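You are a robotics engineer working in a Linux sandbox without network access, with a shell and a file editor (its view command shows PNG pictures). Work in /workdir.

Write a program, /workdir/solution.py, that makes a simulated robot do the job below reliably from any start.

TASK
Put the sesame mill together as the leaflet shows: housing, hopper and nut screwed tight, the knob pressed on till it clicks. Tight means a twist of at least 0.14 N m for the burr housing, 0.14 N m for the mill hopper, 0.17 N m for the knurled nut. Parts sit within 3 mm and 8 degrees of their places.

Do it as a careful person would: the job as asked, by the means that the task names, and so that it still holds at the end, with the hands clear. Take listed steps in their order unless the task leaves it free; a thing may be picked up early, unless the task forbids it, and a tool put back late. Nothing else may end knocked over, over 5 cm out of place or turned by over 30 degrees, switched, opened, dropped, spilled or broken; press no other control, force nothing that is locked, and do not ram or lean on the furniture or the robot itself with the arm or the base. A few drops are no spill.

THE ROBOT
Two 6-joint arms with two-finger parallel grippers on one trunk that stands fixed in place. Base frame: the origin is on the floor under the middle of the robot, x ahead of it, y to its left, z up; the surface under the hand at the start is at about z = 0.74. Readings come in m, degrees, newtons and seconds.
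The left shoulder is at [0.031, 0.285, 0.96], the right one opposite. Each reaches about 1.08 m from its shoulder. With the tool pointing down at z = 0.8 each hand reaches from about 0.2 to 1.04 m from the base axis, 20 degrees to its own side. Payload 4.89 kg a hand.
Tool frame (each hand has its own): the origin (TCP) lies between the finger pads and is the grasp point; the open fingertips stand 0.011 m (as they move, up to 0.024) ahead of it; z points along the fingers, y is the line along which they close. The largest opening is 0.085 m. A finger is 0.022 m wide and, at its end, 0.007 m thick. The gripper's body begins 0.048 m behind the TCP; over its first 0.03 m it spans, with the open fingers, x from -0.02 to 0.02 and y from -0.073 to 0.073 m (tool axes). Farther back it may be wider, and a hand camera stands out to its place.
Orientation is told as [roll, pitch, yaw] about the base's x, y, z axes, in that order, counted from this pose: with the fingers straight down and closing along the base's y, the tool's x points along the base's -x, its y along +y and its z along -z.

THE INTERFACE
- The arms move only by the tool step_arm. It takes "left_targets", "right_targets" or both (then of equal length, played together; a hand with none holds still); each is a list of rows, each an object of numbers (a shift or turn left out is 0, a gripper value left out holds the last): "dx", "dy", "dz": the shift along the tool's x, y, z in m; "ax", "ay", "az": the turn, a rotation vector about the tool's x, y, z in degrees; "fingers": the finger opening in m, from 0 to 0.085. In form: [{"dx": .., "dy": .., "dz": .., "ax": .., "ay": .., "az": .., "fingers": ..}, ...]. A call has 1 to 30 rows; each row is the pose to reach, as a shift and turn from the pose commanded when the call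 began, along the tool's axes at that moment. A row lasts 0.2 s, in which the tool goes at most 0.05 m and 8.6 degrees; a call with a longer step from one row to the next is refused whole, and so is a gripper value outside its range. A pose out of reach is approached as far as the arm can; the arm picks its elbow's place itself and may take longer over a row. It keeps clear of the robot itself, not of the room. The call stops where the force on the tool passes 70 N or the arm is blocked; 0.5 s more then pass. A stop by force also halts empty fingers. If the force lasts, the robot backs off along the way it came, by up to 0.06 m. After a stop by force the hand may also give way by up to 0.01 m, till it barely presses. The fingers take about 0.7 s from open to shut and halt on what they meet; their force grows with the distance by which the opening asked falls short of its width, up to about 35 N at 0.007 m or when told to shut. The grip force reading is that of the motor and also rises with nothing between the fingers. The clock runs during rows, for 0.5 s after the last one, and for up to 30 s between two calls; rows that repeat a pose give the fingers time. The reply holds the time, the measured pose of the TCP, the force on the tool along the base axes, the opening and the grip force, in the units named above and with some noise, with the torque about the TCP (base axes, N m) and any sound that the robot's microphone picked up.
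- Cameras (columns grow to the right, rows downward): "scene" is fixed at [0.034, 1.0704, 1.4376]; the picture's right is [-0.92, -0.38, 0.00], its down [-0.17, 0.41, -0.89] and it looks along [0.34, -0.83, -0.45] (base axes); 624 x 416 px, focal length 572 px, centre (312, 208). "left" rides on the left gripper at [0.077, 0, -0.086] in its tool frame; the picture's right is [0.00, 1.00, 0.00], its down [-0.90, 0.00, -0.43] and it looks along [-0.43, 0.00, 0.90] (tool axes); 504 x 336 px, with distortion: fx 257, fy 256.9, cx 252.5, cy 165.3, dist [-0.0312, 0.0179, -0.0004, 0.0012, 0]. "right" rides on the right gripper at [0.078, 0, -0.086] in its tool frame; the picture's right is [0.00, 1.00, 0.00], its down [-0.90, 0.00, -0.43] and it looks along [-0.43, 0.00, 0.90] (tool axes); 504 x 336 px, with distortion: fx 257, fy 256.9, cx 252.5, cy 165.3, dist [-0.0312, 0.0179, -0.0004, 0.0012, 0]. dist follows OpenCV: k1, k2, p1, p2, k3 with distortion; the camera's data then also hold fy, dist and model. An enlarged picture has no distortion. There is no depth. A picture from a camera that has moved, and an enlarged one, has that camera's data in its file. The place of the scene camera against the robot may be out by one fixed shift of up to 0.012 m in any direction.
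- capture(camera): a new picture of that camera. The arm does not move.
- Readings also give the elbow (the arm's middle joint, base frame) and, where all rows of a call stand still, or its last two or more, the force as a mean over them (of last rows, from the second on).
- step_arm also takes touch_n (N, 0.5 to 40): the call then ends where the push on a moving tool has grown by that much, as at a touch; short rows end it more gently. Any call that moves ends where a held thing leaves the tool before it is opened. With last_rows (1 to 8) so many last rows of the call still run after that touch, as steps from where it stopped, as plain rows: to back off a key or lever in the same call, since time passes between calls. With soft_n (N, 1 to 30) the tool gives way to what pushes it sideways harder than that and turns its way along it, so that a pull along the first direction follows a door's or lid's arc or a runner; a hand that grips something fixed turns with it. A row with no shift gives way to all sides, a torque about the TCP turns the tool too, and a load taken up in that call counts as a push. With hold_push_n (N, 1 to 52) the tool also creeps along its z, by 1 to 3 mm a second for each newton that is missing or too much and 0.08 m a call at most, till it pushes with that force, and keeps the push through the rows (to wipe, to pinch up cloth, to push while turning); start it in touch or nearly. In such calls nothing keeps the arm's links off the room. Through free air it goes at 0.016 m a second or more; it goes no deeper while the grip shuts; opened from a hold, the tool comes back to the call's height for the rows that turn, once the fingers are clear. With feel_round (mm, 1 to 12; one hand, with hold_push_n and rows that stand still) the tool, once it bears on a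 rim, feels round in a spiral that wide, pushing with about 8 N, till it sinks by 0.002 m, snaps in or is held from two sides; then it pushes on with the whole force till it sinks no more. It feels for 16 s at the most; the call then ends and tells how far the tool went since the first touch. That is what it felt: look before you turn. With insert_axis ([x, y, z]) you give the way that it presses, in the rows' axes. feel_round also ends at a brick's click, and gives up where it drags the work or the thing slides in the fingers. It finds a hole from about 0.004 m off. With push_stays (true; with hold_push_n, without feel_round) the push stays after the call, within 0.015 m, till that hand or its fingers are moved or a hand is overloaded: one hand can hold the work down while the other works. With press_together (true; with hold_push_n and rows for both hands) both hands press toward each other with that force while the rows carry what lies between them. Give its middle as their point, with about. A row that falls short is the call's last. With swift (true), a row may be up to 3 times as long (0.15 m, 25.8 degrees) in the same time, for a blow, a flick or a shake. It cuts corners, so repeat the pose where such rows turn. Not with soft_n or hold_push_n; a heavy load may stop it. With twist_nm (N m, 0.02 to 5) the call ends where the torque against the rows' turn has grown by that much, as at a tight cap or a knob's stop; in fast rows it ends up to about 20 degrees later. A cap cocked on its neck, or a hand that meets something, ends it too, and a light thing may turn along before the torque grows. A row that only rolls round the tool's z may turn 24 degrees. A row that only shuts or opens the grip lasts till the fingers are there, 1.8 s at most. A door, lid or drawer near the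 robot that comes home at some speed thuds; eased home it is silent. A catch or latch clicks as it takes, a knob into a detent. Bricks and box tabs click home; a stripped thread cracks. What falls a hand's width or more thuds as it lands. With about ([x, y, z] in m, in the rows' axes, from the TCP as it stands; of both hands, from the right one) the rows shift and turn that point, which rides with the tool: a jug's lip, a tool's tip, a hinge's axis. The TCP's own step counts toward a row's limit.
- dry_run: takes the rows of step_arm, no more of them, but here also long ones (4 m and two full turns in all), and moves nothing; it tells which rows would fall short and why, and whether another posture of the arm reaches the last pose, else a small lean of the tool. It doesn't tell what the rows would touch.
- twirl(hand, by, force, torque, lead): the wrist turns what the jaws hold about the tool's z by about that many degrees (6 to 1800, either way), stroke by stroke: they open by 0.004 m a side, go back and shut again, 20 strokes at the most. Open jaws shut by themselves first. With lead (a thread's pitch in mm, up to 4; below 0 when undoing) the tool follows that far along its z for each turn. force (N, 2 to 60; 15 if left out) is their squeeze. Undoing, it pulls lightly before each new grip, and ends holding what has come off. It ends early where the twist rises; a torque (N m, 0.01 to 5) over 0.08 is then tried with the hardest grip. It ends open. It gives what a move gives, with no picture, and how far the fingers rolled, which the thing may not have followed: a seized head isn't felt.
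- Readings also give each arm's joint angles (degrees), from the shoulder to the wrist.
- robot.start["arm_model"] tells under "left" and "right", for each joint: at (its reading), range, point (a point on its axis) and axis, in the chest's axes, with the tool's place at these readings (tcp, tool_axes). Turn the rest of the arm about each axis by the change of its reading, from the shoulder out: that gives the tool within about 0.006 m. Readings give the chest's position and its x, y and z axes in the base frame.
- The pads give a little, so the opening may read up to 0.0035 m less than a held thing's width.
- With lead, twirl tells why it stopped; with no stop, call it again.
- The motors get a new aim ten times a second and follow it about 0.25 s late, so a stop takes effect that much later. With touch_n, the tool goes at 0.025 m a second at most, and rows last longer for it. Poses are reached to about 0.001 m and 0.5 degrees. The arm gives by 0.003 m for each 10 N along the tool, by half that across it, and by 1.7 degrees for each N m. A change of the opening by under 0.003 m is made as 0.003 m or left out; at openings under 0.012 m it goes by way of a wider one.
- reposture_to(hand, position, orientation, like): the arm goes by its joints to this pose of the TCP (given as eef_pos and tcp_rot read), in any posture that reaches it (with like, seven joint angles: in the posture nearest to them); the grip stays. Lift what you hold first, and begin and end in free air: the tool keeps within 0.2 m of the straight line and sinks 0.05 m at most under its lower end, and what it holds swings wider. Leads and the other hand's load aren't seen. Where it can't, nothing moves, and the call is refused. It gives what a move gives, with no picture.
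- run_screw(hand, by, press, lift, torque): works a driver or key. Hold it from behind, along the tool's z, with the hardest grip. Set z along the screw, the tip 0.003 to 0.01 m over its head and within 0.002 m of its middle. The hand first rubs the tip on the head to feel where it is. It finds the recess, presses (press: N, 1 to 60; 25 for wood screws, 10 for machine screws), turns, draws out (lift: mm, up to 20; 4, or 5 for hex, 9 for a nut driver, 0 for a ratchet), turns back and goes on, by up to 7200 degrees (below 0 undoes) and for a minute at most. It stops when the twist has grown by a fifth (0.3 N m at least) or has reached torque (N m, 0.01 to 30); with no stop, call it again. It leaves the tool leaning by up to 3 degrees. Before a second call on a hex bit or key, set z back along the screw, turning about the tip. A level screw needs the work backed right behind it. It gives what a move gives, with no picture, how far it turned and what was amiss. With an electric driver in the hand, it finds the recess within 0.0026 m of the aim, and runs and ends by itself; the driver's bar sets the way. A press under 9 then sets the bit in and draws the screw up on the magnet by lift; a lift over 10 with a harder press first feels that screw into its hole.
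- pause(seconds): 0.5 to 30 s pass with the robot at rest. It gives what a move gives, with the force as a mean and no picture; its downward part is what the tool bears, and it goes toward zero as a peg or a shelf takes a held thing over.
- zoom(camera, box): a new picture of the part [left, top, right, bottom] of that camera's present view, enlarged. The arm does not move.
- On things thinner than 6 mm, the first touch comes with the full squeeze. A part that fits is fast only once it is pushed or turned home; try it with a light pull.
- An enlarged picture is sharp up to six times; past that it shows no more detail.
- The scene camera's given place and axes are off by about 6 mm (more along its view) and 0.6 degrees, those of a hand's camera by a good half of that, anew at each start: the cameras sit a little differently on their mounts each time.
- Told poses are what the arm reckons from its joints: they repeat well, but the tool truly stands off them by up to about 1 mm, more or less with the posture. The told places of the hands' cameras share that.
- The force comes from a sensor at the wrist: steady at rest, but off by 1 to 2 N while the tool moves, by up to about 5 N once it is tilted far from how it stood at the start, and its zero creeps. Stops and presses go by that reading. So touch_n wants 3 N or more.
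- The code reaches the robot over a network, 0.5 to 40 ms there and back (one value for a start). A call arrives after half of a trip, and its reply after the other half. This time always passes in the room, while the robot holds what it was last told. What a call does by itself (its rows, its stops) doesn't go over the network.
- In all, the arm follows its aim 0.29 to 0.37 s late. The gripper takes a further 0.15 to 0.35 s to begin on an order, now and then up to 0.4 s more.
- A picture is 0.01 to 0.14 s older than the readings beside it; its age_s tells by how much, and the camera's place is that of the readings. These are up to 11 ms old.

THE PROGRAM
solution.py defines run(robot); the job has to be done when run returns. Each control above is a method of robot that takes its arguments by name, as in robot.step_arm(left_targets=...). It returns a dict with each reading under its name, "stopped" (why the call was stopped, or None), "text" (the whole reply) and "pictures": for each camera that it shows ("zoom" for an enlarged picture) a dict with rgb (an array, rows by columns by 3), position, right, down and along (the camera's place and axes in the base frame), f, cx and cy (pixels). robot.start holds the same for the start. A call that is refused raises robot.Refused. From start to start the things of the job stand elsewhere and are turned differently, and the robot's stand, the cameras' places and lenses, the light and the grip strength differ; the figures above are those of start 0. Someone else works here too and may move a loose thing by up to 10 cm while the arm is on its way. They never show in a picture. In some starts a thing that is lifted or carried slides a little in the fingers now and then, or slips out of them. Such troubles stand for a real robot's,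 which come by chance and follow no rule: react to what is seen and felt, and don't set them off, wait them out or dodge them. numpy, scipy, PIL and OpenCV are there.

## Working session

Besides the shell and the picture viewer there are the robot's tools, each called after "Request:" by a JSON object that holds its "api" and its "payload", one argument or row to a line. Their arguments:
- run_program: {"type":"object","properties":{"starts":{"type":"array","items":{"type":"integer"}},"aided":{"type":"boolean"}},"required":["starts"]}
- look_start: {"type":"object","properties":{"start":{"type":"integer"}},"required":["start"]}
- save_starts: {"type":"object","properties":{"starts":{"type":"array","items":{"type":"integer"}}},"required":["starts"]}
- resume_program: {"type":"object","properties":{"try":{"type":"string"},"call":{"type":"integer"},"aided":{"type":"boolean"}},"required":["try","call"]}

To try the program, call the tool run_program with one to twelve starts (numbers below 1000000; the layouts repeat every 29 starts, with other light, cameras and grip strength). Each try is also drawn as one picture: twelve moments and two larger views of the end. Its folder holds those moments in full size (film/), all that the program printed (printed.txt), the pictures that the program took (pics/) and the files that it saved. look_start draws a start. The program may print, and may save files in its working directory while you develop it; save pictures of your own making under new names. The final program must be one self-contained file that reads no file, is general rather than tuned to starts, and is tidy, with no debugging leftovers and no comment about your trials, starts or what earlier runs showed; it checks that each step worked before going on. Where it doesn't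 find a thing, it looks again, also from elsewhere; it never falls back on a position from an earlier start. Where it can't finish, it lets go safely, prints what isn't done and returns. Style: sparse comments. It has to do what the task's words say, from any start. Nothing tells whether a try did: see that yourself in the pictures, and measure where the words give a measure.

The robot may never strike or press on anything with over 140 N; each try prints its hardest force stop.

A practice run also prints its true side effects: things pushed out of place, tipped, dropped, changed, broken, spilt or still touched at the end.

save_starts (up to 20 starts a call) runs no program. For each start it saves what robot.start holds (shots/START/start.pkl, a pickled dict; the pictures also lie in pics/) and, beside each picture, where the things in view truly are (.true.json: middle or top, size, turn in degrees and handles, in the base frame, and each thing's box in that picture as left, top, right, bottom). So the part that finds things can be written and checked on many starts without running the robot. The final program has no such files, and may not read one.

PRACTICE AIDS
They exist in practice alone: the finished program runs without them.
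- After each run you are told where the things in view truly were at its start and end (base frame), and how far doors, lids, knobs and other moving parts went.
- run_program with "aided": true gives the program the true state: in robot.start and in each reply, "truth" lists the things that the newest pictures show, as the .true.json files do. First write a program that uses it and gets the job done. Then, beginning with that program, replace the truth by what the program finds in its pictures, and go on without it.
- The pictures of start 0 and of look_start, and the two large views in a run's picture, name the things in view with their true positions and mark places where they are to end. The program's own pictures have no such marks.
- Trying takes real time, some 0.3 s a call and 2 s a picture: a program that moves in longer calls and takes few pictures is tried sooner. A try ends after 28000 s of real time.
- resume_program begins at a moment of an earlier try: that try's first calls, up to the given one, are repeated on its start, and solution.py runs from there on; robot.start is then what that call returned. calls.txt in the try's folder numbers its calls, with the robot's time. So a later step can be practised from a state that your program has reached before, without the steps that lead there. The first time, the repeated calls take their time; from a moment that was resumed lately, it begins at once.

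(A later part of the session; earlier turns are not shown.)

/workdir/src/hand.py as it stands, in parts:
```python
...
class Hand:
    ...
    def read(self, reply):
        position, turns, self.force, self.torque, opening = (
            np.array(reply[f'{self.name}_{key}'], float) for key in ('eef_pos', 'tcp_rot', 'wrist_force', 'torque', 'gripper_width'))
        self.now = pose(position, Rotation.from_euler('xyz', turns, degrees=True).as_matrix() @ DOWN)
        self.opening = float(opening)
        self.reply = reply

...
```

```bash
cd /workdir && cat src/kin.py src/shapes.py src/vision.py
```

```text
import numpy as np
import cv2
from scipy.optimize import least_squares
from scipy.spatial.transform import Rotation

MM = 0.001
UP = np.array([0.0, 0.0, 1.0])
DOWN = np.diag([-1.0, 1.0, -1.0])


def unit(v):
    return v / np.maximum(np.linalg.norm(v, axis=-1, keepdims=True), 1e-12)


def spin(axis, degrees):
    return Rotation.from_rotvec(np.asarray(axis, float) * degrees, degrees=True).as_matrix()


def pose(position=(0, 0, 0), axes=np.eye(3)):
    T = np.eye(4)
    T[:3, :3], T[:3, 3] = axes, position
    return T


def inv(T):
    return pose(-T[:3, :3].T @ T[:3, 3], T[:3, :3].T)


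def apply(T, points):
    return points @ T[:3, :3].T + T[:3, 3]


def shifted(T, by):
    return pose(T[:3, 3] + by, T[:3, :3])


def wrap(degrees, period=360.0):
    return (degrees + period / 2) % period - period / 2


def angle(a, b):
    return np.degrees(np.arccos(np.clip(unit(a) @ unit(b), -1, 1)))


def turn_of(R):
    return Rotation.from_matrix(R).as_rotvec(degrees=True)


def between(A, B, share):
    return pose(A[:3, 3] + share * (B[:3, 3] - A[:3, 3]), A[:3, :3] @ spin(turn_of(A[:3, :3].T @ B[:3, :3]), share))


class Linkage:
    """Closed-form kinematics of one arm, elbow up, worked out for the left and mirrored for the right."""

    def __init__(self, model, chest):
        p = np.array(model['point']) + chest
        self.mirror = np.diag([1.0, np.sign(p[0, 1] - chest[1]), 1.0, 1.0])
        self.base = self.mirror[:3, :3] @ p[0]
        self.limits = np.array(model['range'])[[0, 1, 3, 4, 5, 6]]
        self.upper, self.fore, self.side, self.neck, self.tool = 0.425, 0.392, 0.134, 0.1, 0.242

    def solve(self, T):
        """Joint angles and the places of elbow and wrist joints; None if out of reach."""
        T = self.mirror @ T @ self.mirror
        d = T[:3, 2]
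        third = T[:3, 3] - self.tool * d
        v = third - self.base
        span = np.hypot(v[0], v[1])
        if span < self.side + 0.02:
            return None
        q1 = -np.arctan2(v[1], v[0]) - np.arcsin(self.side / span)
        ahead, across = np.array([np.cos(q1), -np.sin(q1), 0]), np.array([np.sin(q1), np.cos(q1), 0])
        w = unit(np.cross(d, across))
        second = third - self.neck * w
        first = second + self.side * across
        r, z = (first - self.base) @ ahead, first[2] - self.base[2]
        bend = (r * r + z * z - self.upper ** 2 - self.fore ** 2) / (2 * self.upper * self.fore)
        if abs(bend) > 1:
            return None
        q3 = np.arccos(bend)
        q2 = np.arctan2(r, z) - np.arctan2(self.fore * np.sin(q3), self.upper + self.fore * bend)
        q4 = q2 + q3 + np.arctan2(w[2], w @ ahead)
        q5 = np.arccos(-d @ across)
        q6 = np.arctan2(np.cross(w, T[:3, 0]) @ d, -w @ T[:3, 0])
        elbow = self.base + self.upper * (np.sin(q2) * ahead + np.cos(q2) * UP)
        return np.degrees([q1, q2, q3, q4, q5, q6]), np.array([elbow, first, second, third]) @ self.mirror[:3, :3]

    def slack(self, T):
        """Degrees to the nearest joint limit or singular posture."""
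        found = self.solve(T)
        if found is None:
            return -90.0
        q = found[0]
        return min((q - self.limits[:, 0]).min(), (self.limits[:, 1] - q).min(), q[2] - 12, q[4] - 14, 166 - q[4])

    def polar(self, T):
        q = self.solve(T)[0]
        p = (self.mirror @ T)[:3, 3] - self.base
        return np.array([q[0], (spin(UP, q[0]) @ p)[0], p[2], q[3] - q[1] - q[2], q[4], q[5]])

    def from_polar(self, u):
        R = spin([0, 1, 0], -u[3]) @ spin([1, 0, 0], u[4] - 90) @ spin(UP, u[5]) @ DOWN
        swing = spin(UP, -u[0])
        p = self.base + swing @ [u[1], self.tool * R[1, 2] - self.side, u[2]]
        return self.mirror @ pose(p, swing @ R) @ self.mirror

    def arc(self, A, B):
        """A way from A to B that swings round the shoulder and unwinds the wrist."""
        a, b = self.polar(A), self.polar(B)
        size = abs(b - a)
        n = int(max(np.linalg.norm(B[:3, 3] - A[:3, 3]) / 0.03, (size[0] + size[3:].sum()) / 10, 0)) + 1
        return [self.from_polar(a + (b - a) * k / n) for k in range(1, n)] + [B]


def outline(corners, closed=True, gap=1.0):
    """Points and tangents along a polyline."""
    corners = np.array(corners, float)
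    ends = np.roll(corners, -1, 0)
    pieces = []
    for a, b in list(zip(corners, ends))[:None if closed else -1]:
        n = int(np.linalg.norm(b - a) / gap + 0.5) or 1
        pieces.append(np.c_[a + np.outer((np.arange(n) + 0.5) / n, b - a), np.tile(unit(b - a), (n, 1))])
    return np.vstack(pieces)


def loop(r, z, x=0.0, wave=0.0, lobes=0):
    a = np.linspace(0, 2 * np.pi, int(np.clip(4 * r + 12, 6 * lobes, 72)), endpoint=False)
    r = r + wave * np.cos(lobes * a)
    points = np.c_[x + r * np.cos(a), r * np.sin(a), z + 0 * a]
    return np.c_[points, unit(np.roll(points, -1, 0) - np.roll(points, 1, 0))]


def hexagon(flats, z):
    a = np.radians(np.arange(30, 390, 60))
    return outline(np.c_[np.c_[np.cos(a), np.sin(a)] * flats / np.sqrt(3), z + 0 * a], gap=0.7)


def both_ends(edges):
    return np.vstack([edges, edges * [-1, -1, 1, -1, -1, 1]])


class Shape:
    """A turned part in mm: its half section (r, z) counter-clockwise, the circles that show, and its key edges."""

    def __init__(self, section, rims, keys=(), period=0, opaque=None, rounded=np.inf):
        self.section = np.array(section) * MM
        self.radius, self.height = self.section.max(0)
        self.middle = UP * self.height / 2
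        self.reach = np.hypot(self.radius, self.height / 2)
        self.period = period
        scale = [MM] * 3 + [1] * 3
        self.rims = np.vstack([loop(r, z) for r, z in rims]) * scale
        self.keys = np.vstack([np.empty((0, 6)), *keys]) * scale
        filled = np.zeros((600, 300), np.uint8)
        for polygon in opaque or [section]:
            cv2.fillPoly(filled, [np.int32(np.round(np.array(polygon) * 5)) + [0, 10]], 1)
        self.filled = cv2.erode(filled, np.ones((5, 5), np.uint8)) > 0
        flanks = outline(self.section, gap=1.5 * MM)
        self.flanks = flanks[flanks[:, 3] > 0.2]
        self.bends = np.vstack([np.empty((0, 10))] + [
            np.c_[loop(*here) * scale, np.tile(np.r_[np.subtract(here, before), np.subtract(after, here)], (len(loop(*here)), 1))]
            for before, here, after in zip(section, section[1:], section[2:]) if here[1] >= rounded and after[1] > here[1]])

    def hides(self, points, eye):
        rays = unit(eye - points)
        nearest = ((self.middle - points) * rays).sum(1, keepdims=True)
        start = np.maximum(nearest - self.reach, 0)
        t = start + np.maximum(nearest + self.reach - start, 0) * np.linspace(0, 1, 40)
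        x, y, z = (points[:, None, k] + t * rays[:, None, k] for k in range(3))
        rows = np.clip(z * 5000 + 10.5, 0, 599).astype(int)
        return self.filled[rows, np.minimum(np.hypot(x, y) * 5000 + 0.5, 299).astype(int)].any(1)

    def edges(self, eye, keyed):
        """Points and tangents of the edges seen from eye, all in the part's frame."""
        r, z, dr, dz = self.flanks.T
        c = (r + dr / dz * (eye[2] - z)) / max(np.hypot(*eye[:2]), 1e-6)
        r, z, dr, dz, c = np.tile(np.array([r, z, dr, dz, c])[:, abs(c) < 0.97], 2)
        a = np.arctan2(eye[1], eye[0]) + np.arccos(c) * np.repeat([1, -1], len(c) // 2)
        sides = np.c_[r * np.cos(a), r * np.sin(a), z, dr * np.cos(a), dr * np.sin(a), dz]
        ray = eye - self.bends[:, :3]
        out = (ray[:, :2] * unit(self.bends[:, :2])).sum(1, keepdims=True)
        grazed = (out * self.bends[:, 7::2] - ray[:, 2:] * self.bends[:, 6::2]).prod(1) < 0
        found = np.vstack([self.rims, sides, self.bends[grazed, :6]] + [self.keys] * keyed)
        return found[~self.hides(found[:, :3], eye)]


PIN = 68 * MM
SHAPES = {
    'cup': Shape(
        [(0, 0), (43, 2), (43, 8), (30.5, 14), (29, 38), (25.3, 38), (25.3, 45.2), (24.4, 46), (21, 46), (21, 8), (0, 8)],
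        [(43, 2), (43, 8), (30.5, 14), (29, 38), (25.3, 45.2), (24.4, 46), (20.98, 46)]),
    'housing': Shape(
        [(25.7, 0), (29.2, 0), (28.8, 22), (25.3, 22), (25.3, 29.2), (24.4, 30), (21, 30), (21, 14.2), (16.5, 14.2),
         (16.5, 8), (25.7, 8)],
        [(29.2, 0), (29, 8), (28.8, 22), (25.3, 29.2), (24.4, 30), (21, 30), (16.5, 14.2), (16.5, 8), (7, 12.2), (4.2, 12.2)],
        [both_ends(outline([(20.5, s * 4.5, z), (24.2, s * 4.5, z)], False, 0.5)) for s in (-1, 1) for z in (22, 30)]
        + [both_ends(outline([(x, s * 4.5, 22), (x, s * 4.5, 29)], False)) for s in (-1, 1) for x in (20.5, 24.9)], 180),
    'shaft': Shape(
        [(0, 0), (2, 0), (3, 1), (3, 11), (7, 11), (7, 13.7), (3.8, 13.7), (3.8, 93.5), (2.9, 96.5), (2.9, 106), (2, 107.5),
         (0, 107.5)],
        [(2, 0), (7, 11), (7, 13.7), (2, 107.5), (2.9, 106)], [hexagon(7, 93.5)], 60),
    'tip': Shape(
        [(0, 88), (3.5, 88), (3.5, 93.5), (2.9, 96.5), (2.9, 106), (2, 107.5), (0, 107.5)], [(2, 107.5), (2.9, 106)], [hexagon(7, 93.5)], 60),
    'cone': Shape(
        [(4, 0), (11.7, 0), (11.7, 4), (8.9, 12), (8.9, 26), (4, 26)],
        [(11.6, 0), (8.9, 26), (4.05, 26)], [hexagon(7.7, 26), loop(8.9, 26, wave=-0.4, lobes=6)], 60),
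    'ring': Shape(
        [(13.5, 0), (20.4, 0), (20.4, 24), (17, 24)], [(20.4, 0), (20.3, 24), (16.95, 24), (13.5, 0)],
        [both_ends(outline([(20.3, -3, z), (24.3, -3, z), (24.3, 3, z), (20.3, 3, z)], False, 0.6)) for z in (9, 15)], 180),
    'sleeve': Shape(
        [(4.4, 0), (7.5, 0), (7.5, 45), (4.4, 45)], [(7.4, 0), (7.3, 45), (4.9, 45), (4.9, 0)]),
    'hopper': Shape(
        [(25.7, 0), (29.2, 0), (29, 49.4), (28.2, 50), (25.7, 50)],
        [(29.2, 0), (29.2, 7), (29, 49.5), (25.7, 50), (25.7, 19.2), (25.7, 16.4), (18, 19.2), (18, 16.4)],
        opaque=[[(25.7, 0), (29.2, 0), (29.2, 7), (25.7, 7)], [(18, 16.4), (25.7, 16.4), (25.7, 19.2), (18, 19.2)]]),
    'lid': Shape(
        [(8, 0), (24, 0), (25.2, 1.2), (25.2, 7), (29, 7), (29, 15.4), (27.5, 17), (8, 17)],
        [(24, 0), (29, 7), (29, 15.4), (27.5, 17), (8, 17), (8, 0)]),
    'crank': Shape(
        [(4, 0), (9.5, 0), (9.5, 12.3), (4, 12.3)], [(9.5, 0), (9.5, 12.3), (4.05, 12.3)],
        [hexagon(7.7, 12.3), loop(2.6, 17.5, 68),
         outline([(11, -5.75, 3.5), (73.3, -5.75, 3.5), (73.3, 5.75, 3.5), (11, 5.75, 3.5)], False, 1.5)], 360),
    'nut': Shape(
        [(3, 0), (9, 0), (9, 2), (12, 2), (12, 13), (11, 14.8), (0, 16), (0, 13), (3, 13)],
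        [(12, 2), (11.9, 13), (11, 14.8), (9, 0), (3.5, 0)]),
    'knob': Shape(
        [(3.2, 0), (7.8, 0), (11.1, 12), (11.8, 16), (12, 24), (9, 28.3), (5, 29.5), (0, 30), (0, 15), (3.2, 15)],
        [(7.8, 0), (4, 0)], rounded=5),
}


def tip(opening):
    """How far the fingertips stand ahead of the TCP."""
    return np.interp(opening, [0, 0.012, 0.024, 0.04, 0.058, 0.07, 0.085], [24, 24.2, 23.7, 22.3, 19.3, 15.9, 10.7]) * MM


def finger_boxes(opening):
    """Low and high corners of pads and knuckles in the tool's frame."""
    y, z = opening / 2, tip(opening)
    boxes = np.array([[(-0.011, y, z - 0.038), (0.011, y + 0.007, z)],
                      [(-0.008, y, z - 0.038), (0.008, y + 0.014, z - 0.009)],
                      [(-0.019, y + 0.001, -0.06), (0.019, y + 0.018, z - 0.038)],
                      [(-0.014, y, -0.08), (0.014, 0.058 + 0.35 * y, z - 0.046)]])
    return np.vstack([boxes, np.sort(boxes * [1, -1, 1], 1)])


class Shot:
    """A picture with the pose of its camera, and of the tool whose fingers may be in the way."""

    def __init__(self, picture, camera, tool, opening):
        self.f, self.centre = picture['f'], np.array([picture['cx'], picture['cy']])
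        self.rgb = picture['rgb']
        if np.any(picture.get('dist', 0)):
            matrix = np.array([[self.f, 0, picture['cx']], [0, picture['fy'], picture['cy']], [0, 0, 1]])
            self.rgb = cv2.undistort(self.rgb, matrix, np.array(picture['dist'], float))
        self.camera, self.tool, self.opening = camera, tool, opening
        self.size = np.array(self.rgb.shape[1::-1])
        self.cache = {}

    @property
    def eye(self):
        return self.camera[:3, 3]

    def project(self, points):
        q = (points - self.eye) @ self.camera[:3, :3]
        return self.centre + self.f * q[..., :2] / np.maximum(q[..., 2:], 0.01)

    def on_level(self, pixels, z):
        rays = np.insert((pixels - self.centre) / self.f, 2, 1, -1) @ self.camera[:3, :3].T
        return self.eye + rays * (z - self.eye[2]) / np.minimum(rays[..., 2:], -1e-3)

    def scale(self, point):
        return self.f / np.linalg.norm(point - self.eye)

    def behind_fingers(self, points):
        eye = apply(inv(self.tool), self.eye)
        rays = apply(inv(self.tool), points) - eye + 1e-9
        t = (finger_boxes(self.opening)[:, :, None] - eye) / rays
        enter = t.min(1).max(-1)
        return ((enter < t.max(1).min(-1)) & (enter < 0.995)).any(0)

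    def shows(self, points):
        pixels = self.project(points)
        return ((pixels > 3) & (pixels < self.size - 4)).all(-1) & ~self.behind_fingers(points)

    def smooth(self, blur):
        if blur not in self.cache:
            self.cache[blur] = cv2.GaussianBlur(self.rgb.astype(np.float32), (0, 0), blur)
        return self.cache[blur]

    def grain(self, blur):
        """Edge direction as a doubled angle; its length nears 1 on clear edges."""
        if ('grain', blur) not in self.cache:
            gx, gy = (cv2.Sobel(self.smooth(blur), -1, *order, scale=0.125) for order in ((1, 0), (0, 1)))
            xx, yy, xy = (gx * gx).sum(2), (gy * gy).sum(2), (gx * gy).sum(2)
            self.cache['grain', blur] = np.dstack([xx - yy, 2 * xy]) / (xx + yy + (5 / blur) ** 2)[..., None]
        return self.cache['grain', blur]

    def edges(self, shape, T, keyed=False, others=()):
        """The visible edge points of a part at pose T, their pixels and their normals in the picture."""
        local = shape.edges(apply(inv(T), self.eye), keyed)
        points, tangents = apply(T, local[:, :3]), local[:, 3:] @ T[:3, :3].T
        seen = self.shows(points)
        for other, at in others:
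            seen &= ~other.hides(apply(inv(at), points), apply(inv(at), self.eye))
        return self.traced(points[seen], tangents[seen])

    def traced(self, points, tangents):
        pixels = self.project(points)
        return points, pixels, unit(self.project(points + tangents * 1e-4) - pixels)[:, ::-1] * [1, -1]

    def agreement(self, pixels, normals, blur):
        """Per point, how well the picture shows an edge with this normal, from -1 to 1."""
        doubled = np.stack([normals[..., 0] ** 2 - normals[..., 1] ** 2, 2 * normals[..., 0] * normals[..., 1]], -1)
        return (sample(self.grain(blur), pixels) * doubled).sum(-1)

    def edge_offsets(self, pixels, normals, spread):
        """Distance along each normal to the likeliest edge, and how clear that edge is."""
        pitch = max(0.6, spread / 4)
        steps = np.arange(-11, 12) * pitch
        colours = sample(self.smooth(1 if spread < 5 else 2), pixels[:, None] + steps[:, None] * normals[:, None])
        slope = np.linalg.norm(colours[:, 2:] - colours[:, :-2], axis=2)
        before, here, after = slope[:, :-2], slope[:, 1:-1], slope[:, 2:]
        merit = np.sqrt(here) * np.exp(-0.5 * (steps[2:-2] / spread) ** 2) * ((here >= before) & (here > after))
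        best = np.arange(len(pixels)), merit.argmax(1)
        a, b, c = before[best], here[best], after[best]
        offsets = steps[2:-2][best[1]] + pitch * np.clip(0.5 * (a - c) / np.minimum(a - 2 * b + c, -1e-6), -0.5, 0.5)
        return offsets, (merit[best] > 0) * b * b / (b * b + 60 * pitch ** 2)


def sample(image, pixels):
    if pixels.size == 0:
        return np.zeros(pixels.shape[:-1] + image.shape[2:])
    grid = np.float32(pixels.reshape(len(pixels), -1, 2))
    return cv2.remap(image, grid, None, cv2.INTER_LINEAR).reshape(pixels.shape[:-1] + image.shape[2:])


def match(shape, T, shots, keyed=False, others=(), blur=1):
    values = np.concatenate([s.agreement(*s.edges(shape, T, keyed, others)[1:], blur) for s in shots])
    return values.sum() / (len(values) + 10)


def fit(shape, start, shots, slack, keyed=False, others=(), spreads=(2, 1.2, 0.7, 0.4, 0.3, 0.25), frame=np.eye(3), pivot=None):
    """Pull a part's pose onto the edges in the pictures; slack is the expected error along and about frame, in mm and degrees."""
    weight = np.diag(1 / (np.array(slack) * np.repeat([MM, np.pi / 180], 3)) ** 2)
    pivot = shape.middle if pivot is None else pivot
    T, moved = start, np.zeros(6)
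    for spread in spreads:
        centre = apply(T, pivot)
        rows, gaps, trust = [], [], []
        for shot in shots:
            points, pixels, normals = shot.edges(shape, T, keyed, others)
            scale = shot.scale(centre)
            offsets, clear = shot.edge_offsets(pixels, normals, max(spread * MM * scale, 1.2))
            push = np.stack([((shot.project(points + 1e-4 * axis) - pixels) * normals).sum(1) for axis in frame.T], 1) * 1e4
            rows.append(np.c_[push, np.cross((points - centre) @ frame, push)] / scale)
            gaps.append(offsets / scale)
            trust.append(clear)
        rows, gaps, trust = np.vstack(rows), np.concatenate(gaps), np.concatenate(trust)
        step, noise = np.zeros(6), spread * MM
        for _ in range(4):
            w = trust / (1 + ((gaps - rows @ step) / (0.6 * noise)) ** 2) / noise ** 2
            step = np.linalg.solve(rows.T * w @ rows + weight, rows.T * w @ gaps - weight @ moved)
        moved += step
        R = spin(frame @ step[3:], 180 / np.pi) @ T[:3, :3]
        T = pose(centre + frame @ step[:3] - R @ pivot, R)
    return T


def slide(shape, T, shot, radius, grain=0.8 * MM, keyed=False, others=()):
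    """Try a pose at all level shifts within radius; returns the best match and the pose there."""
    centre = apply(T, shape.middle)
    scale = shot.scale(centre)
    _, pixels, normals = shot.edges(shape, T, keyed, others)
    if len(pixels) < 12:
        return 0.0, T
    every = len(pixels) // 110 + 1
    stride = max(grain * scale, 1.0)
    steps = np.arange(-int(radius * scale / stride), int(radius * scale / stride) + 1) * stride
    shifts = np.stack(np.meshgrid(steps, steps), -1).reshape(-1, 2)
    values = shot.agreement(pixels[::every] + shifts[:, None], normals[::every], max(round(stride * 0.6), 1))
    values = values.sum(1) / (values.shape[1] + 10)
    best = values.argmax()
    return values[best], shifted(T, shot.on_level(shot.project(centre) + shifts[best], centre[2]) - centre)


def find_key(shape, T, shots, others=()):
    """Turn a part about its axis to where its slots, lugs, hexagon or arm show best."""
    turns = np.arange(-shape.period / 2, shape.period / 2, 1.5)
    values = np.zeros(len(turns))
    for k, turn in enumerate(turns):
        at = T @ pose(axes=spin(UP, turn))
        points, tangents = apply(at, shape.keys[:, :3]), shape.keys[:, 3:] @ at[:3, :3].T
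        for shot in shots:
            seen = shot.shows(points)
            for other, place in [(shape, at), *others]:
                seen &= ~other.hides(apply(inv(place), points), apply(inv(place), shot.eye))
            values[k] += shot.agreement(*shot.traced(points[seen], tangents[seen])[1:], 1).sum()
    values = sum(np.roll(values, k) * w for k, w in zip(range(-2, 3), (1, 2, 3, 2, 1)))
    return T @ pose(axes=spin(UP, turns[values.argmax()]))
```

```bash
cd /workdir && cat src/scene.py src/dev.py; cat exp/e3.py
```

```text
BOARD = 0.14, 0.13, 0.009
LYING = {'knob': (83, 0.0107), 'sleeve': (90, 0.0075)}


class Solid:
    """A box, or with two half sizes a cylinder, round the origin of T."""

    def __init__(self, T, *half):
        self.back, self.half = inv(T), np.array(half)

    def distance(self, points):
        q = apply(self.back, points)
        if len(self.half) == 2:
            q = np.c_[np.hypot(q[:, 0], q[:, 1]), q[:, 2]]
        q = abs(q) - self.half


def solids_of(name, T):
    shape = SHAPES[name]
    if name == 'cup':
        return [Solid(T @ pose((0, 0, 0.006)), 0.043, 0.006), Solid(T @ pose(shape.middle), 0.03, 0.023)]
    if name == 'shaft':
        return [Solid(T @ pose(shape.middle), 0.004, shape.height / 2), Solid(T @ pose((0, 0, 0.012)), 0.007, 0.002)]
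    found = [Solid(T @ pose(shape.middle), shape.radius, shape.height / 2)]
    if name == 'ring':
        found.append(Solid(T @ pose(shape.middle), 0.0243, 0.003, 0.003))
    if name == 'crank':
        found += [Solid(T @ pose((0.04, 0, 0.002)), 0.034, 0.006, 0.002), Solid(T @ pose((PIN, 0, 0.01)), 0.003, 0.008)]
    return found


def hull(opening):
    """Balls (x, y, z, r) that fill out the gripper and its camera, in the tool's frame."""
    balls = []
    for low, high in [*finger_boxes(opening), [(-0.02, -0.04, -0.08), (0.02, 0.04, -0.048)]]:
        ticks = [np.linspace(a, b, int((b - a) / 0.009) + 2) for a, b in zip(low, high)]
        balls.append(np.stack(np.meshgrid(*ticks, [0]), -1).reshape(-1, 4))
    body = [(0, 0, z, 0.04) for z in np.arange(-0.11, -0.24, -0.025)]
    return np.vstack(balls + body + [(0.08, 0, -0.096, 0.024), (0.055, 0, -0.115, 0.018)])


def balls_of(name):
    """Balls round a part, in its own frame."""
    shape = SHAPES[name]
    points = np.vstack([shape.rims[::4, :3], shape.keys[::4, :3], np.outer(np.linspace(0, 2, 12), shape.middle)])
    return np.c_[points, np.full(len(points), 0.002)]


def posture(tilt, heading):
    """Axes of a part whose top leans by tilt toward the heading."""
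    return spin(UP, heading) @ spin([0, 1, 0], tilt)


def yaw_of(T):
    return np.degrees(np.arctan2(T[1, 0], T[0, 0]))


def tilt_of(T):
    return angle(T[:3, 2], UP)


class Scene:
    """Where things are, and how to move among them."""

    def __init__(self, hands):
        self.hands = hands
        self.table = 0.74
        self.parts = {}
        self.boards = []
        self.fixtures = []
        self.loads = {}

    def floors(self):
        return [Solid(pose((0, 0, self.table - 1)), 3, 3, 1)] + [Solid(pose((x, y, self.table), spin(UP, yaw)), *BOARD) for x, y, yaw in self.boards]

    def things(self, without=()):
        return self.fixtures + [solid for name, T in self.parts.items() if name not in without for solid in solids_of(name, T)]

    def solids(self):
        return self.floors() + self.things()

    def body(self, hand, opening=None, loaded=True):
        balls = hull(hand.opening if opening is None else opening)
        if loaded and hand in self.loads:
            name, held = self.loads[hand]
            load = balls_of(name)
            balls = np.vstack([balls, np.c_[apply(held, load[:, :3]), load[:, 3]]])
        return balls

    def room(self, hand, poses, balls, solids):
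        """The least gap between the arm and the solids over these poses; below 0 where one is out of reach."""
        if min(hand.links.slack(T) for T in poses) < 2:
            return -1.0
        points, radii = [], []
        for T in poses:
            elbow, *wrist = hand.links.solve(T)[1]
            points += [apply(T, balls[:, :3]), wrist, np.linspace(elbow, wrist[0], 6)]
            radii += [balls[:, 3], [0.06] * 3, [0.05] * 6]
        points, radii = np.vstack(points), np.concatenate(radii)
        return min((solid.distance(points) - radii).min() for solid in solids)

    def route(self, hand, A, B, opening=None):
        """The lowest clear way from A to B: up, across and down."""
        balls, solids = self.body(hand, opening), self.solids()
        for height in np.arange(min(A[2, 3], B[2, 3]), self.table + 0.5, 0.015):
            a, b = (shifted(T, UP * max(height - T[2, 3], 0)) for T in (A, B))
            if self.room(hand, [a, b], balls, solids) > 0.014:
                way = hand.links.arc(a, b)
                if self.room(hand, way, balls, solids) > 0.014:
                    return ([a] * 3 if height > A[2, 3] else []) + way + ([b, B] if height > B[2, 3] else [])
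        raise Failure(f'the {hand.name} arm finds no clear way')

    def travel(self, hand, B, opening=None):
        stopped = hand.follow(self.route(hand, hand.aim, B, opening), opening, rest=2)
        if stopped:
            raise Failure(f'the {hand.name} arm was stopped: {stopped}')

    def clear(self, hand, T, gap=0.015):
        return self.room(hand, [T], self.body(hand), self.solids()) > gap

    def calibrate(self, hand):
        """Learns how the camera sits on its mount from views of the cup's mouth; this also gives the table's height."""
        cup = SHAPES['cup']
        mouth = loop(20.98, 46) * ([MM] * 3 + [1] * 3)
        seen = []
        for yaw, pitch, distance, above in ((0, 0, 0.3, 22), (0, 0, 0.2, 22), (0, 28, 0.2, 0), (-90, 0, 0.2, 0),
                                            (-90, 0, 0.2, 22), (90, 0, 0.2, 0), (90, 0, 0.2, 22)):
            top = apply(self.parts['cup'], UP * cup.height)
            view = hand.viewpoint(top, facing(yaw, pitch), distance, above)
            if not self.clear(hand, view):
                continue
            self.travel(hand, view)
            shot = hand.shoot(top, 0.036)
            T = fit(cup, slide(cup, self.parts['cup'], shot, 0.012)[1], [shot], [3, 3, 5, 0.5, 0.5, 1])
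            points = apply(T, mouth[:, :3])
            _, pixels, normals = shot.traced(points[shot.shows(points)], mouth[shot.shows(points), 3:])
            offsets, clear = shot.edge_offsets(pixels, normals, 2.5)
            seen.append((shot, (pixels + normals * offsets[:, None])[clear > 0.3]))

        def gaps(x):
            hand.misfit = x[:6] * MM
            found = [x[:6] * 0.02]
            for shot, pixels in seen:
                shot.camera = hand.camera(shot.tool)
                found.append(np.linalg.norm(shot.on_level(pixels, x[8] * MM)[:, :2] / MM - x[6:8], axis=1) - 20.98)
            return np.concatenate(found)

        best = least_squares(gaps, np.r_[hand.misfit, top] / MM, loss='soft_l1', f_scale=0.15)
        error = np.percentile(abs(gaps(best.x)), 90)
        print('calibrate', hand.name, len(seen), best.x.round(2), round(error, 3))  # DEV
        self.parts['cup'] = pose(best.x[6:] * MM - UP * cup.height)
        self.table = self.parts['cup'][2, 3]
        return error

    def view_from_above(self, hand, point, distance, above=18):
        views = (hand.viewpoint(point, facing(yaw * hand.side, pitch), distance + more, above)
                 for more in (0, 0.04, 0.1) for pitch in (0, 15, -15) for yaw in (0, 45, -45, 90, -90, 135, -135))
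        for view in views:
            if self.clear(hand, view):
                return view
        raise Failure(f'the {hand.name} arm cannot look there')

    def guesses(self, name, middle):
        """Poses in which a loose part may rest with its middle over that point."""
        shape = SHAPES[name]
        rests = [(0, 0, level + shape.height / 2) for level in (0, BOARD[2])]
        if name in LYING:
            tilt, height = LYING[name]
            rests += [(tilt, heading, level + height) for heading in range(0, 360, 10) for level in (0, BOARD[2])]
            rests += [(56, heading, 0.016) for heading in range(0, 360, 15)]
        elif name in ('housing', 'ring', 'hopper', 'lid'):
            rests += [(tilt, heading, shape.height / 2 + 0.007) for tilt in (11, 22) for heading in range(0, 360, 30)]
        elif name == 'crank':
            rests = [(0, 0, 0.019 + shape.height / 2)]
        return [pose((*middle[:2], self.table + height), posture(tilt, heading)) @ pose(-shape.middle) for tilt, heading, height in rests]

    def locate(self, hand, name):
        """Measures a part from two sides of the place where it was last seen; False if it is not there."""
        shape, before = SHAPES[name], self.parts[name]
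        middle = apply(before, shape.middle)
        top = middle + UP * shape.height / 2 * abs(before[2, 2])
        view = self.view_from_above(hand, top, 0.165)
        self.travel(hand, view)
        radius = (0.012 if name == 'shaft' else shape.reach) + 0.012
        shots = [hand.shoot(top if name == 'shaft' else middle, radius)]
        others = [(SHAPES[other], T) for other, T in self.parts.items() if other != name and np.linalg.norm(T[:3, 3] - middle) < 0.09]
        tried = sorted((slide(shape, T, shots[0], 0.01, others=others) for T in self.guesses(name, middle)), key=lambda t: -t[0])
        poses = [fit(shape, T, shots, [3, 3, 4, 6, 6, 6], others=others) for _, T in tried[:8]]
        self.travel(hand, self.view_from_above(hand, middle, 0.19 + (shape.height / 2 if name == 'shaft' else 0), -3))
        shots.append(hand.shoot(middle, shape.reach + 0.008))
        poses = [fit(shape, T, shots, [3, 3, 5, 6, 6, 6], others=others) for T in poses]
        T = max(poses, key=lambda T: match(shape, T, shots, others=others))
        quality = match(shape, T, shots, others=others)
        free = T  # DEV
        if tilt_of(T) < 5:
            T = fit(shape, pose(apply(T, shape.middle) - shape.middle), shots, [2, 2, 2, 0.01, 0.01, 1], others=others)
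        if shape.period:
            T = find_key(shape, T, shots, others)
            T = fit(shape, T, shots, [1, 1, 1, 0.01, 0.01, 3], True, others, (0.7, 0.4, 0.3), T[:3, :3])
        note('locate', name, shots, T, 'match %.2f free %s' % (quality, ptxt(free)))  # DEV
        self.parts[name] = T
        return quality > 0.3


# ---- dev wrapper
import pickle, base64, zlib, traceback, io
from PIL import Image, ImageDraw
np.set_printoptions(suppress=True, linewidth=200)
LOG = []
COUNT = [0]
NAMES = dict(cup='mill cup', shaft='mill shaft', cone='cone burr', ring='ring burr', sleeve='spacer sleeve', lid='hopper lid', crank='mill crank',
             housing='burr housing', hopper='mill hopper', nut='knurled nut', knob='crank knob')


def ptxt(T):
    return '(%.1f %.1f %.1f t%.1f>%.0f y%.1f)' % (*(T[:3, 3] * 1000), angle(T[:3, 2], UP), np.degrees(np.arctan2(T[1, 2], T[0, 2])), yaw_of(T))


def note(tag, name, shots, T, text=''):
    print('[%d]' % COUNT[0], tag, name, '' if T is None else ptxt(T), text)
    LOG.append((COUNT[0], tag, name, [{k: v for k, v in s.__dict__.items() if k != 'cache'} for s in shots], T, text))


class Proxy:
    def __init__(self, robot):
        self.__dict__['r'] = robot

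    def __getattr__(self, k):
        v = getattr(self.r, k)
        if k in ('start', 'Refused'):
            return v

        def f(**a):
            COUNT[0] += 1
            o = v(**a)
            if o['stopped'] and VERBOSE:
                print('[%d] STOP' % COUNT[0], o['stopped'][:200])
            for line in o['text'].split('\n'):
                if 'sound' in line.lower() or 'microphone' in line.lower():
                    print('[%d] SOUND' % COUNT[0], line[:200])
            return o
        return f


VERBOSE = True


def snapshot(job, tag):
    state = dict(count=COUNT[0], job={k: v for k, v in job.__dict__.items() if k not in ('hands', 'robot', 'loads', 'fixtures', 'left', 'right')},
                 loads={h.name: v for h, v in job.loads.items()}, fixtures=[(s.back, s.half) for s in job.fixtures],
                 hands=[{k: v for k, v in h.__dict__.items() if k not in ('robot', 'links', 'reply')} for h in job.hands])
    pickle.dump(state, open('state_%s.pkl' % tag, 'wb'))
    print('[%d] snapshot %s' % (COUNT[0], tag))


def restore(job):
    state = pickle.loads(zlib.decompress(base64.b64decode(STATE)))
    COUNT[0] = state['count']
    job.__dict__.update(state['job'])
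    for h, d in zip(job.hands, state['hands']):
        h.__dict__.update(d)
    job.loads = {h: state['loads'][h.name] for h in job.hands if h.name in state['loads']}
    job.fixtures = [Solid(inv(b), *half) for b, half in state['fixtures']]


def true_survey(job):
    have = {t['name']: t for t in job.robot.start['truth']}
    best = min(TRUTH, key=lambda L: sum(np.abs(np.array(L[n]['centre']) - have[n]['centre']).sum() for n in have if n in L))
    for k, n in NAMES.items():
        if n not in best:
            continue
        t = best[n]
        R = spin(UP, t['yaw']) if t['tilt'] < 45 else posture(t['tilt'], t['yaw'])
        job.parts[k] = pose(t['centre'], R) @ pose(-SHAPES[k].middle - ([0.032, 0, 0.003] if k == 'crank' else np.zeros(3)))
    for n in ('burr board', 'crank board'):
        job.boards.append((*best[n]['centre'][:2], best[n]['yaw'] + 90))
    t = best['mill leaflet']
    job.fixtures.append(Solid(pose(t['centre'], spin(UP, t['yaw'] + 90) @ spin([0, 1, 0], 36)) @ pose((0.1, 0, 0)), 0.1, 0.21, 0.165))
    job.fixtures.append(Solid(pose((t['centre'][0] + 1.19, 0, 1)), 1, 3, 3))


def run(robot):
    if STATE:
        robot.start.update(pickle.loads(zlib.decompress(base64.b64decode(MODEL))))
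    try:
        main(Proxy(robot))
    except Exception:
        print(traceback.format_exc())
    finally:
        pickle.dump(LOG, open('log.pkl', 'wb'))
def main(robot):
    job = Job(robot)
    steps = ['cal', 'housing', 'shaft', 'cone', 'ring', 'sleeve', 'hopper', 'lid', 'crank', 'nut', 'knob']
    if STATE:
        restore(job)
        steps = [s for s in steps[1:] if s not in job.mill]
    else:
        true_survey(job)
    for step in steps:
        if step == 'cal':
            for hand, other in (job.hands, job.hands[::-1]):
                job.park(other)
                job.calibrate(hand)
        elif step in ('housing', 'hopper'):
            job.screw_on(step)
        elif step == 'nut':
            job.screw_nut()
        elif step == 'knob':
            job.press_knob()
        else:
            job.set_in(step)
        snapshot(job, step)
    for hand in job.hands:
        job.park(hand)
```

```bash
cd /workdir
cat tools/base.py tools/build.py tools/truth.py; python - <<'E'
import json,glob
f=sorted(glob.glob('/workdir/shots/18/pics/*.true.json'))[0]
print(open(f).read()[:1500])
E
```

```text
import numpy as np, cv2, json, pickle
from scipy.spatial.transform import Rotation as Rot
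R0 = np.diag([-1.0, 1.0, -1.0])
def rot_of(rpy): return Rot.from_euler('xyz', rpy, degrees=True).as_matrix() @ R0
def rpy_of(R): return Rot.from_matrix(R @ R0).as_euler('xyz', degrees=True)
class Bot:
    def __init__(s, robot):
        s.r = robot; s.last = robot.start
    def pose(s, h): return np.array(s.last[h+'_eef_pos']), rot_of(s.last[h+'_tcp_rot'])
    def call(s, name, **kw):
        o = getattr(s.r, name)(**kw)
        if 'left_eef_pos' in o: s.last = o
        return o
    def rows(s, h, p, R, fingers=None, step=0.045, turn=8.0):
        p0, Ra = s.pose(h)
        d = Ra.T @ (np.array(p) - p0); rv = Rot.from_matrix(Ra.T @ R).as_rotvec(degrees=True)
        n = max(1, int(np.ceil(max(np.linalg.norm(d)/step, np.linalg.norm(rv)/turn))))
        out = []
        for i in range(1, n+1):
            r = dict(zip(['dx','dy','dz','ax','ay','az'], map(float, np.r_[d, rv]*i/n)))
            if fingers is not None: r['fingers'] = fingers
            out.append(r)
        return out
    def go(s, h, p, R, fingers=None, step=0.045, turn=8.0, **kw):
        while True:
            rows = s.rows(h, p, R, fingers, step, turn)
            o = s.call('step_arm', **{h+'_targets': rows[:30]}, **kw)
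            if len(rows) <= 30 or o['stopped']: return o
def proj(c, P):
    d = np.asarray(P, float) - c['position']
    z = d @ c['along']
    return np.stack([c['cx'] + c['f']*(d@c['right'])/z, c['cy'] + c['f']*(d@c['down'])/z], -1)
CAM_P = np.array([0.077, 0, -0.086]); CAM_ALONG = np.array([-0.43, 0, 0.903])
def look_pose(P, dist, yaw=0, pitch=0, up=0.0):
    R = Rot.from_euler('z', yaw, degrees=True).as_matrix() @ rot_of([0, pitch, 0])
    a = R @ Rot.from_euler('y', up, degrees=True).as_matrix() @ CAM_ALONG
    return np.array(P) - a*dist - R @ CAM_P, R
def cam_now(b, h):
    p, R = b.pose(h)
    al = R@CAM_ALONG; ri = R@np.array([0,1.,0])
    return dict(position=p+R@CAM_P, along=al, right=ri, down=np.cross(al, ri), f=257., cx=252.5, cy=165.3)
def zoom_at(b, h, P, w=84):
    u, v = proj(cam_now(b, h), P)
    hh = w*2/3
    u = np.clip(u, w/2, 504-w/2); v = np.clip(v, hh/2, 336-hh/2)
    return b.call('zoom', camera=h, box=[int(u-w/2), int(v-hh/2), int(u-w/2)+w, int(v-hh/2)+int(hh)])
import sys, pickle, zlib, base64, re, argparse
a=argparse.ArgumentParser(); a.add_argument('--exp'); a.add_argument('--state'); a.add_argument('--final',action='store_true'); a.add_argument('--out',default='/workdir/solution.py')
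a=a.parse_args()
import os
parts=[p for p in ['kin','shapes','vision','hand','survey','scene','job'] if os.path.exists(f'/workdir/src/{p}.py')]
s=''.join(open(f'/workdir/src/{p}.py').read() for p in parts)
enc=lambda o: repr(base64.b64encode(zlib.compress(pickle.dumps(o))).decode())
if a.final:
    s=''.join(l for l in s.splitlines(True) if not l.rstrip().endswith('# DEV'))
else:
    s=s.replace('def run(robot):','def main(robot):')
    s+=open('/workdir/src/dev.py').read()
    exec(open('/workdir/tools/truth.py').read())
    st=pickle.load(open('/workdir/shots/0/start.pkl','rb'))
    pics={h:dict(st['pictures'][h],rgb=st['pictures'][h]['rgb']*0) for h in('left','right')}
    s+='\nMODEL = '+enc({'arm_model':st['arm_model'],'pictures':pics,'chest position':st['chest position']})+'\n'
    if a.exp:
        s+='TRUTH = pickle.loads(zlib.decompress(base64.b64decode(%s)))\n'%enc([load(i) for i in range(29)])
    s+='STATE = '+(enc(pickle.load(open(a.state,'rb'))) if a.state else 'None')+'\n'
    if a.exp: s+='\n\n'+open(a.exp).read()
open(a.out,'w').write(s)
compile(s,'solution.py','exec')
import json,collections
def load(i):
    T={}
    for c in ['scene','left','right']:
        for t in json.load(open(f'/workdir/shots/{i}/pics/000_{c}.true.json'))['things']: T[t['name']]=t
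    return T
{"time_s": 0.0, "things": [{"name": "mill cup", "centre": [0.623, -0.077, 0.763], "size": [0.086, 0.086, 0.046], "yaw": 54.0, "tilt": 0, "foot_top_z": [0.74, 0.786], "box": [59, 62, 127, 123]}, {"name": "mill shaft", "centre": [0.64, 0.159, 0.803], "size": [0.014, 0.014, 0.108], "yaw": -94.0, "tilt": 0, "foot_top_z": [0.749, 0.856], "box": [254, 103, 264, 131]}, {"name": "cone burr", "centre": [0.607, 0.293, 0.762], "size": [0.024, 0.024, 0.026], "yaw": -23.0, "tilt": 0, "foot_top_z": [0.749, 0.775], "box": [346, 73, 369, 93]}, {"name": "ring burr", "centre": [0.748, 0.255, 0.752], "size": [0.049, 0.041, 0.024], "yaw": 77.0, "tilt": 0, "foot_top_z": [0.74, 0.764], "box": [303, 160, 333, 189]}, {"name": "spacer sleeve", "centre": [0.501, 0.447, 0.762], "size": [0.015, 0.015, 0.045], "yaw": -14.0, "tilt": 0, "foot_top_z": [0.74, 0.785], "box": [483, -9, 518, 1]}, {"name": "hopper lid", "centre": [0.498, -0.432, 0.757], "size": [0.058, 0.058, 0.017], "yaw": 4.0, "tilt": 0, "foot_top_z": [0.749, 0.766]}, {"name": "mill crank", "centre": [0.664, -0.311, 0.768], "size": [0.082, 0.019, 0.018], "yaw": -94.0, "tilt": 0, "foot_top_z": [0.759, 0.777]}, {"name": "burr housing", "centre": [0.462, 0.237, 0.764], "size": [0.058, 0.058, 0.03], "yaw": 163.0, "tilt": 0, "foot_top_z": [0.749, 0.779]}, {"name": "mill hopper", "centre": [0.68, -0.442, 0.774], "size": [0.058, 0.058, 0.05], "yaw": 82.0, "tilt": 0, "foot_top_z": [0.749, 0.799]}, {"name": "knurled nut", "centre": [0.571, -0.325, 0.75
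```

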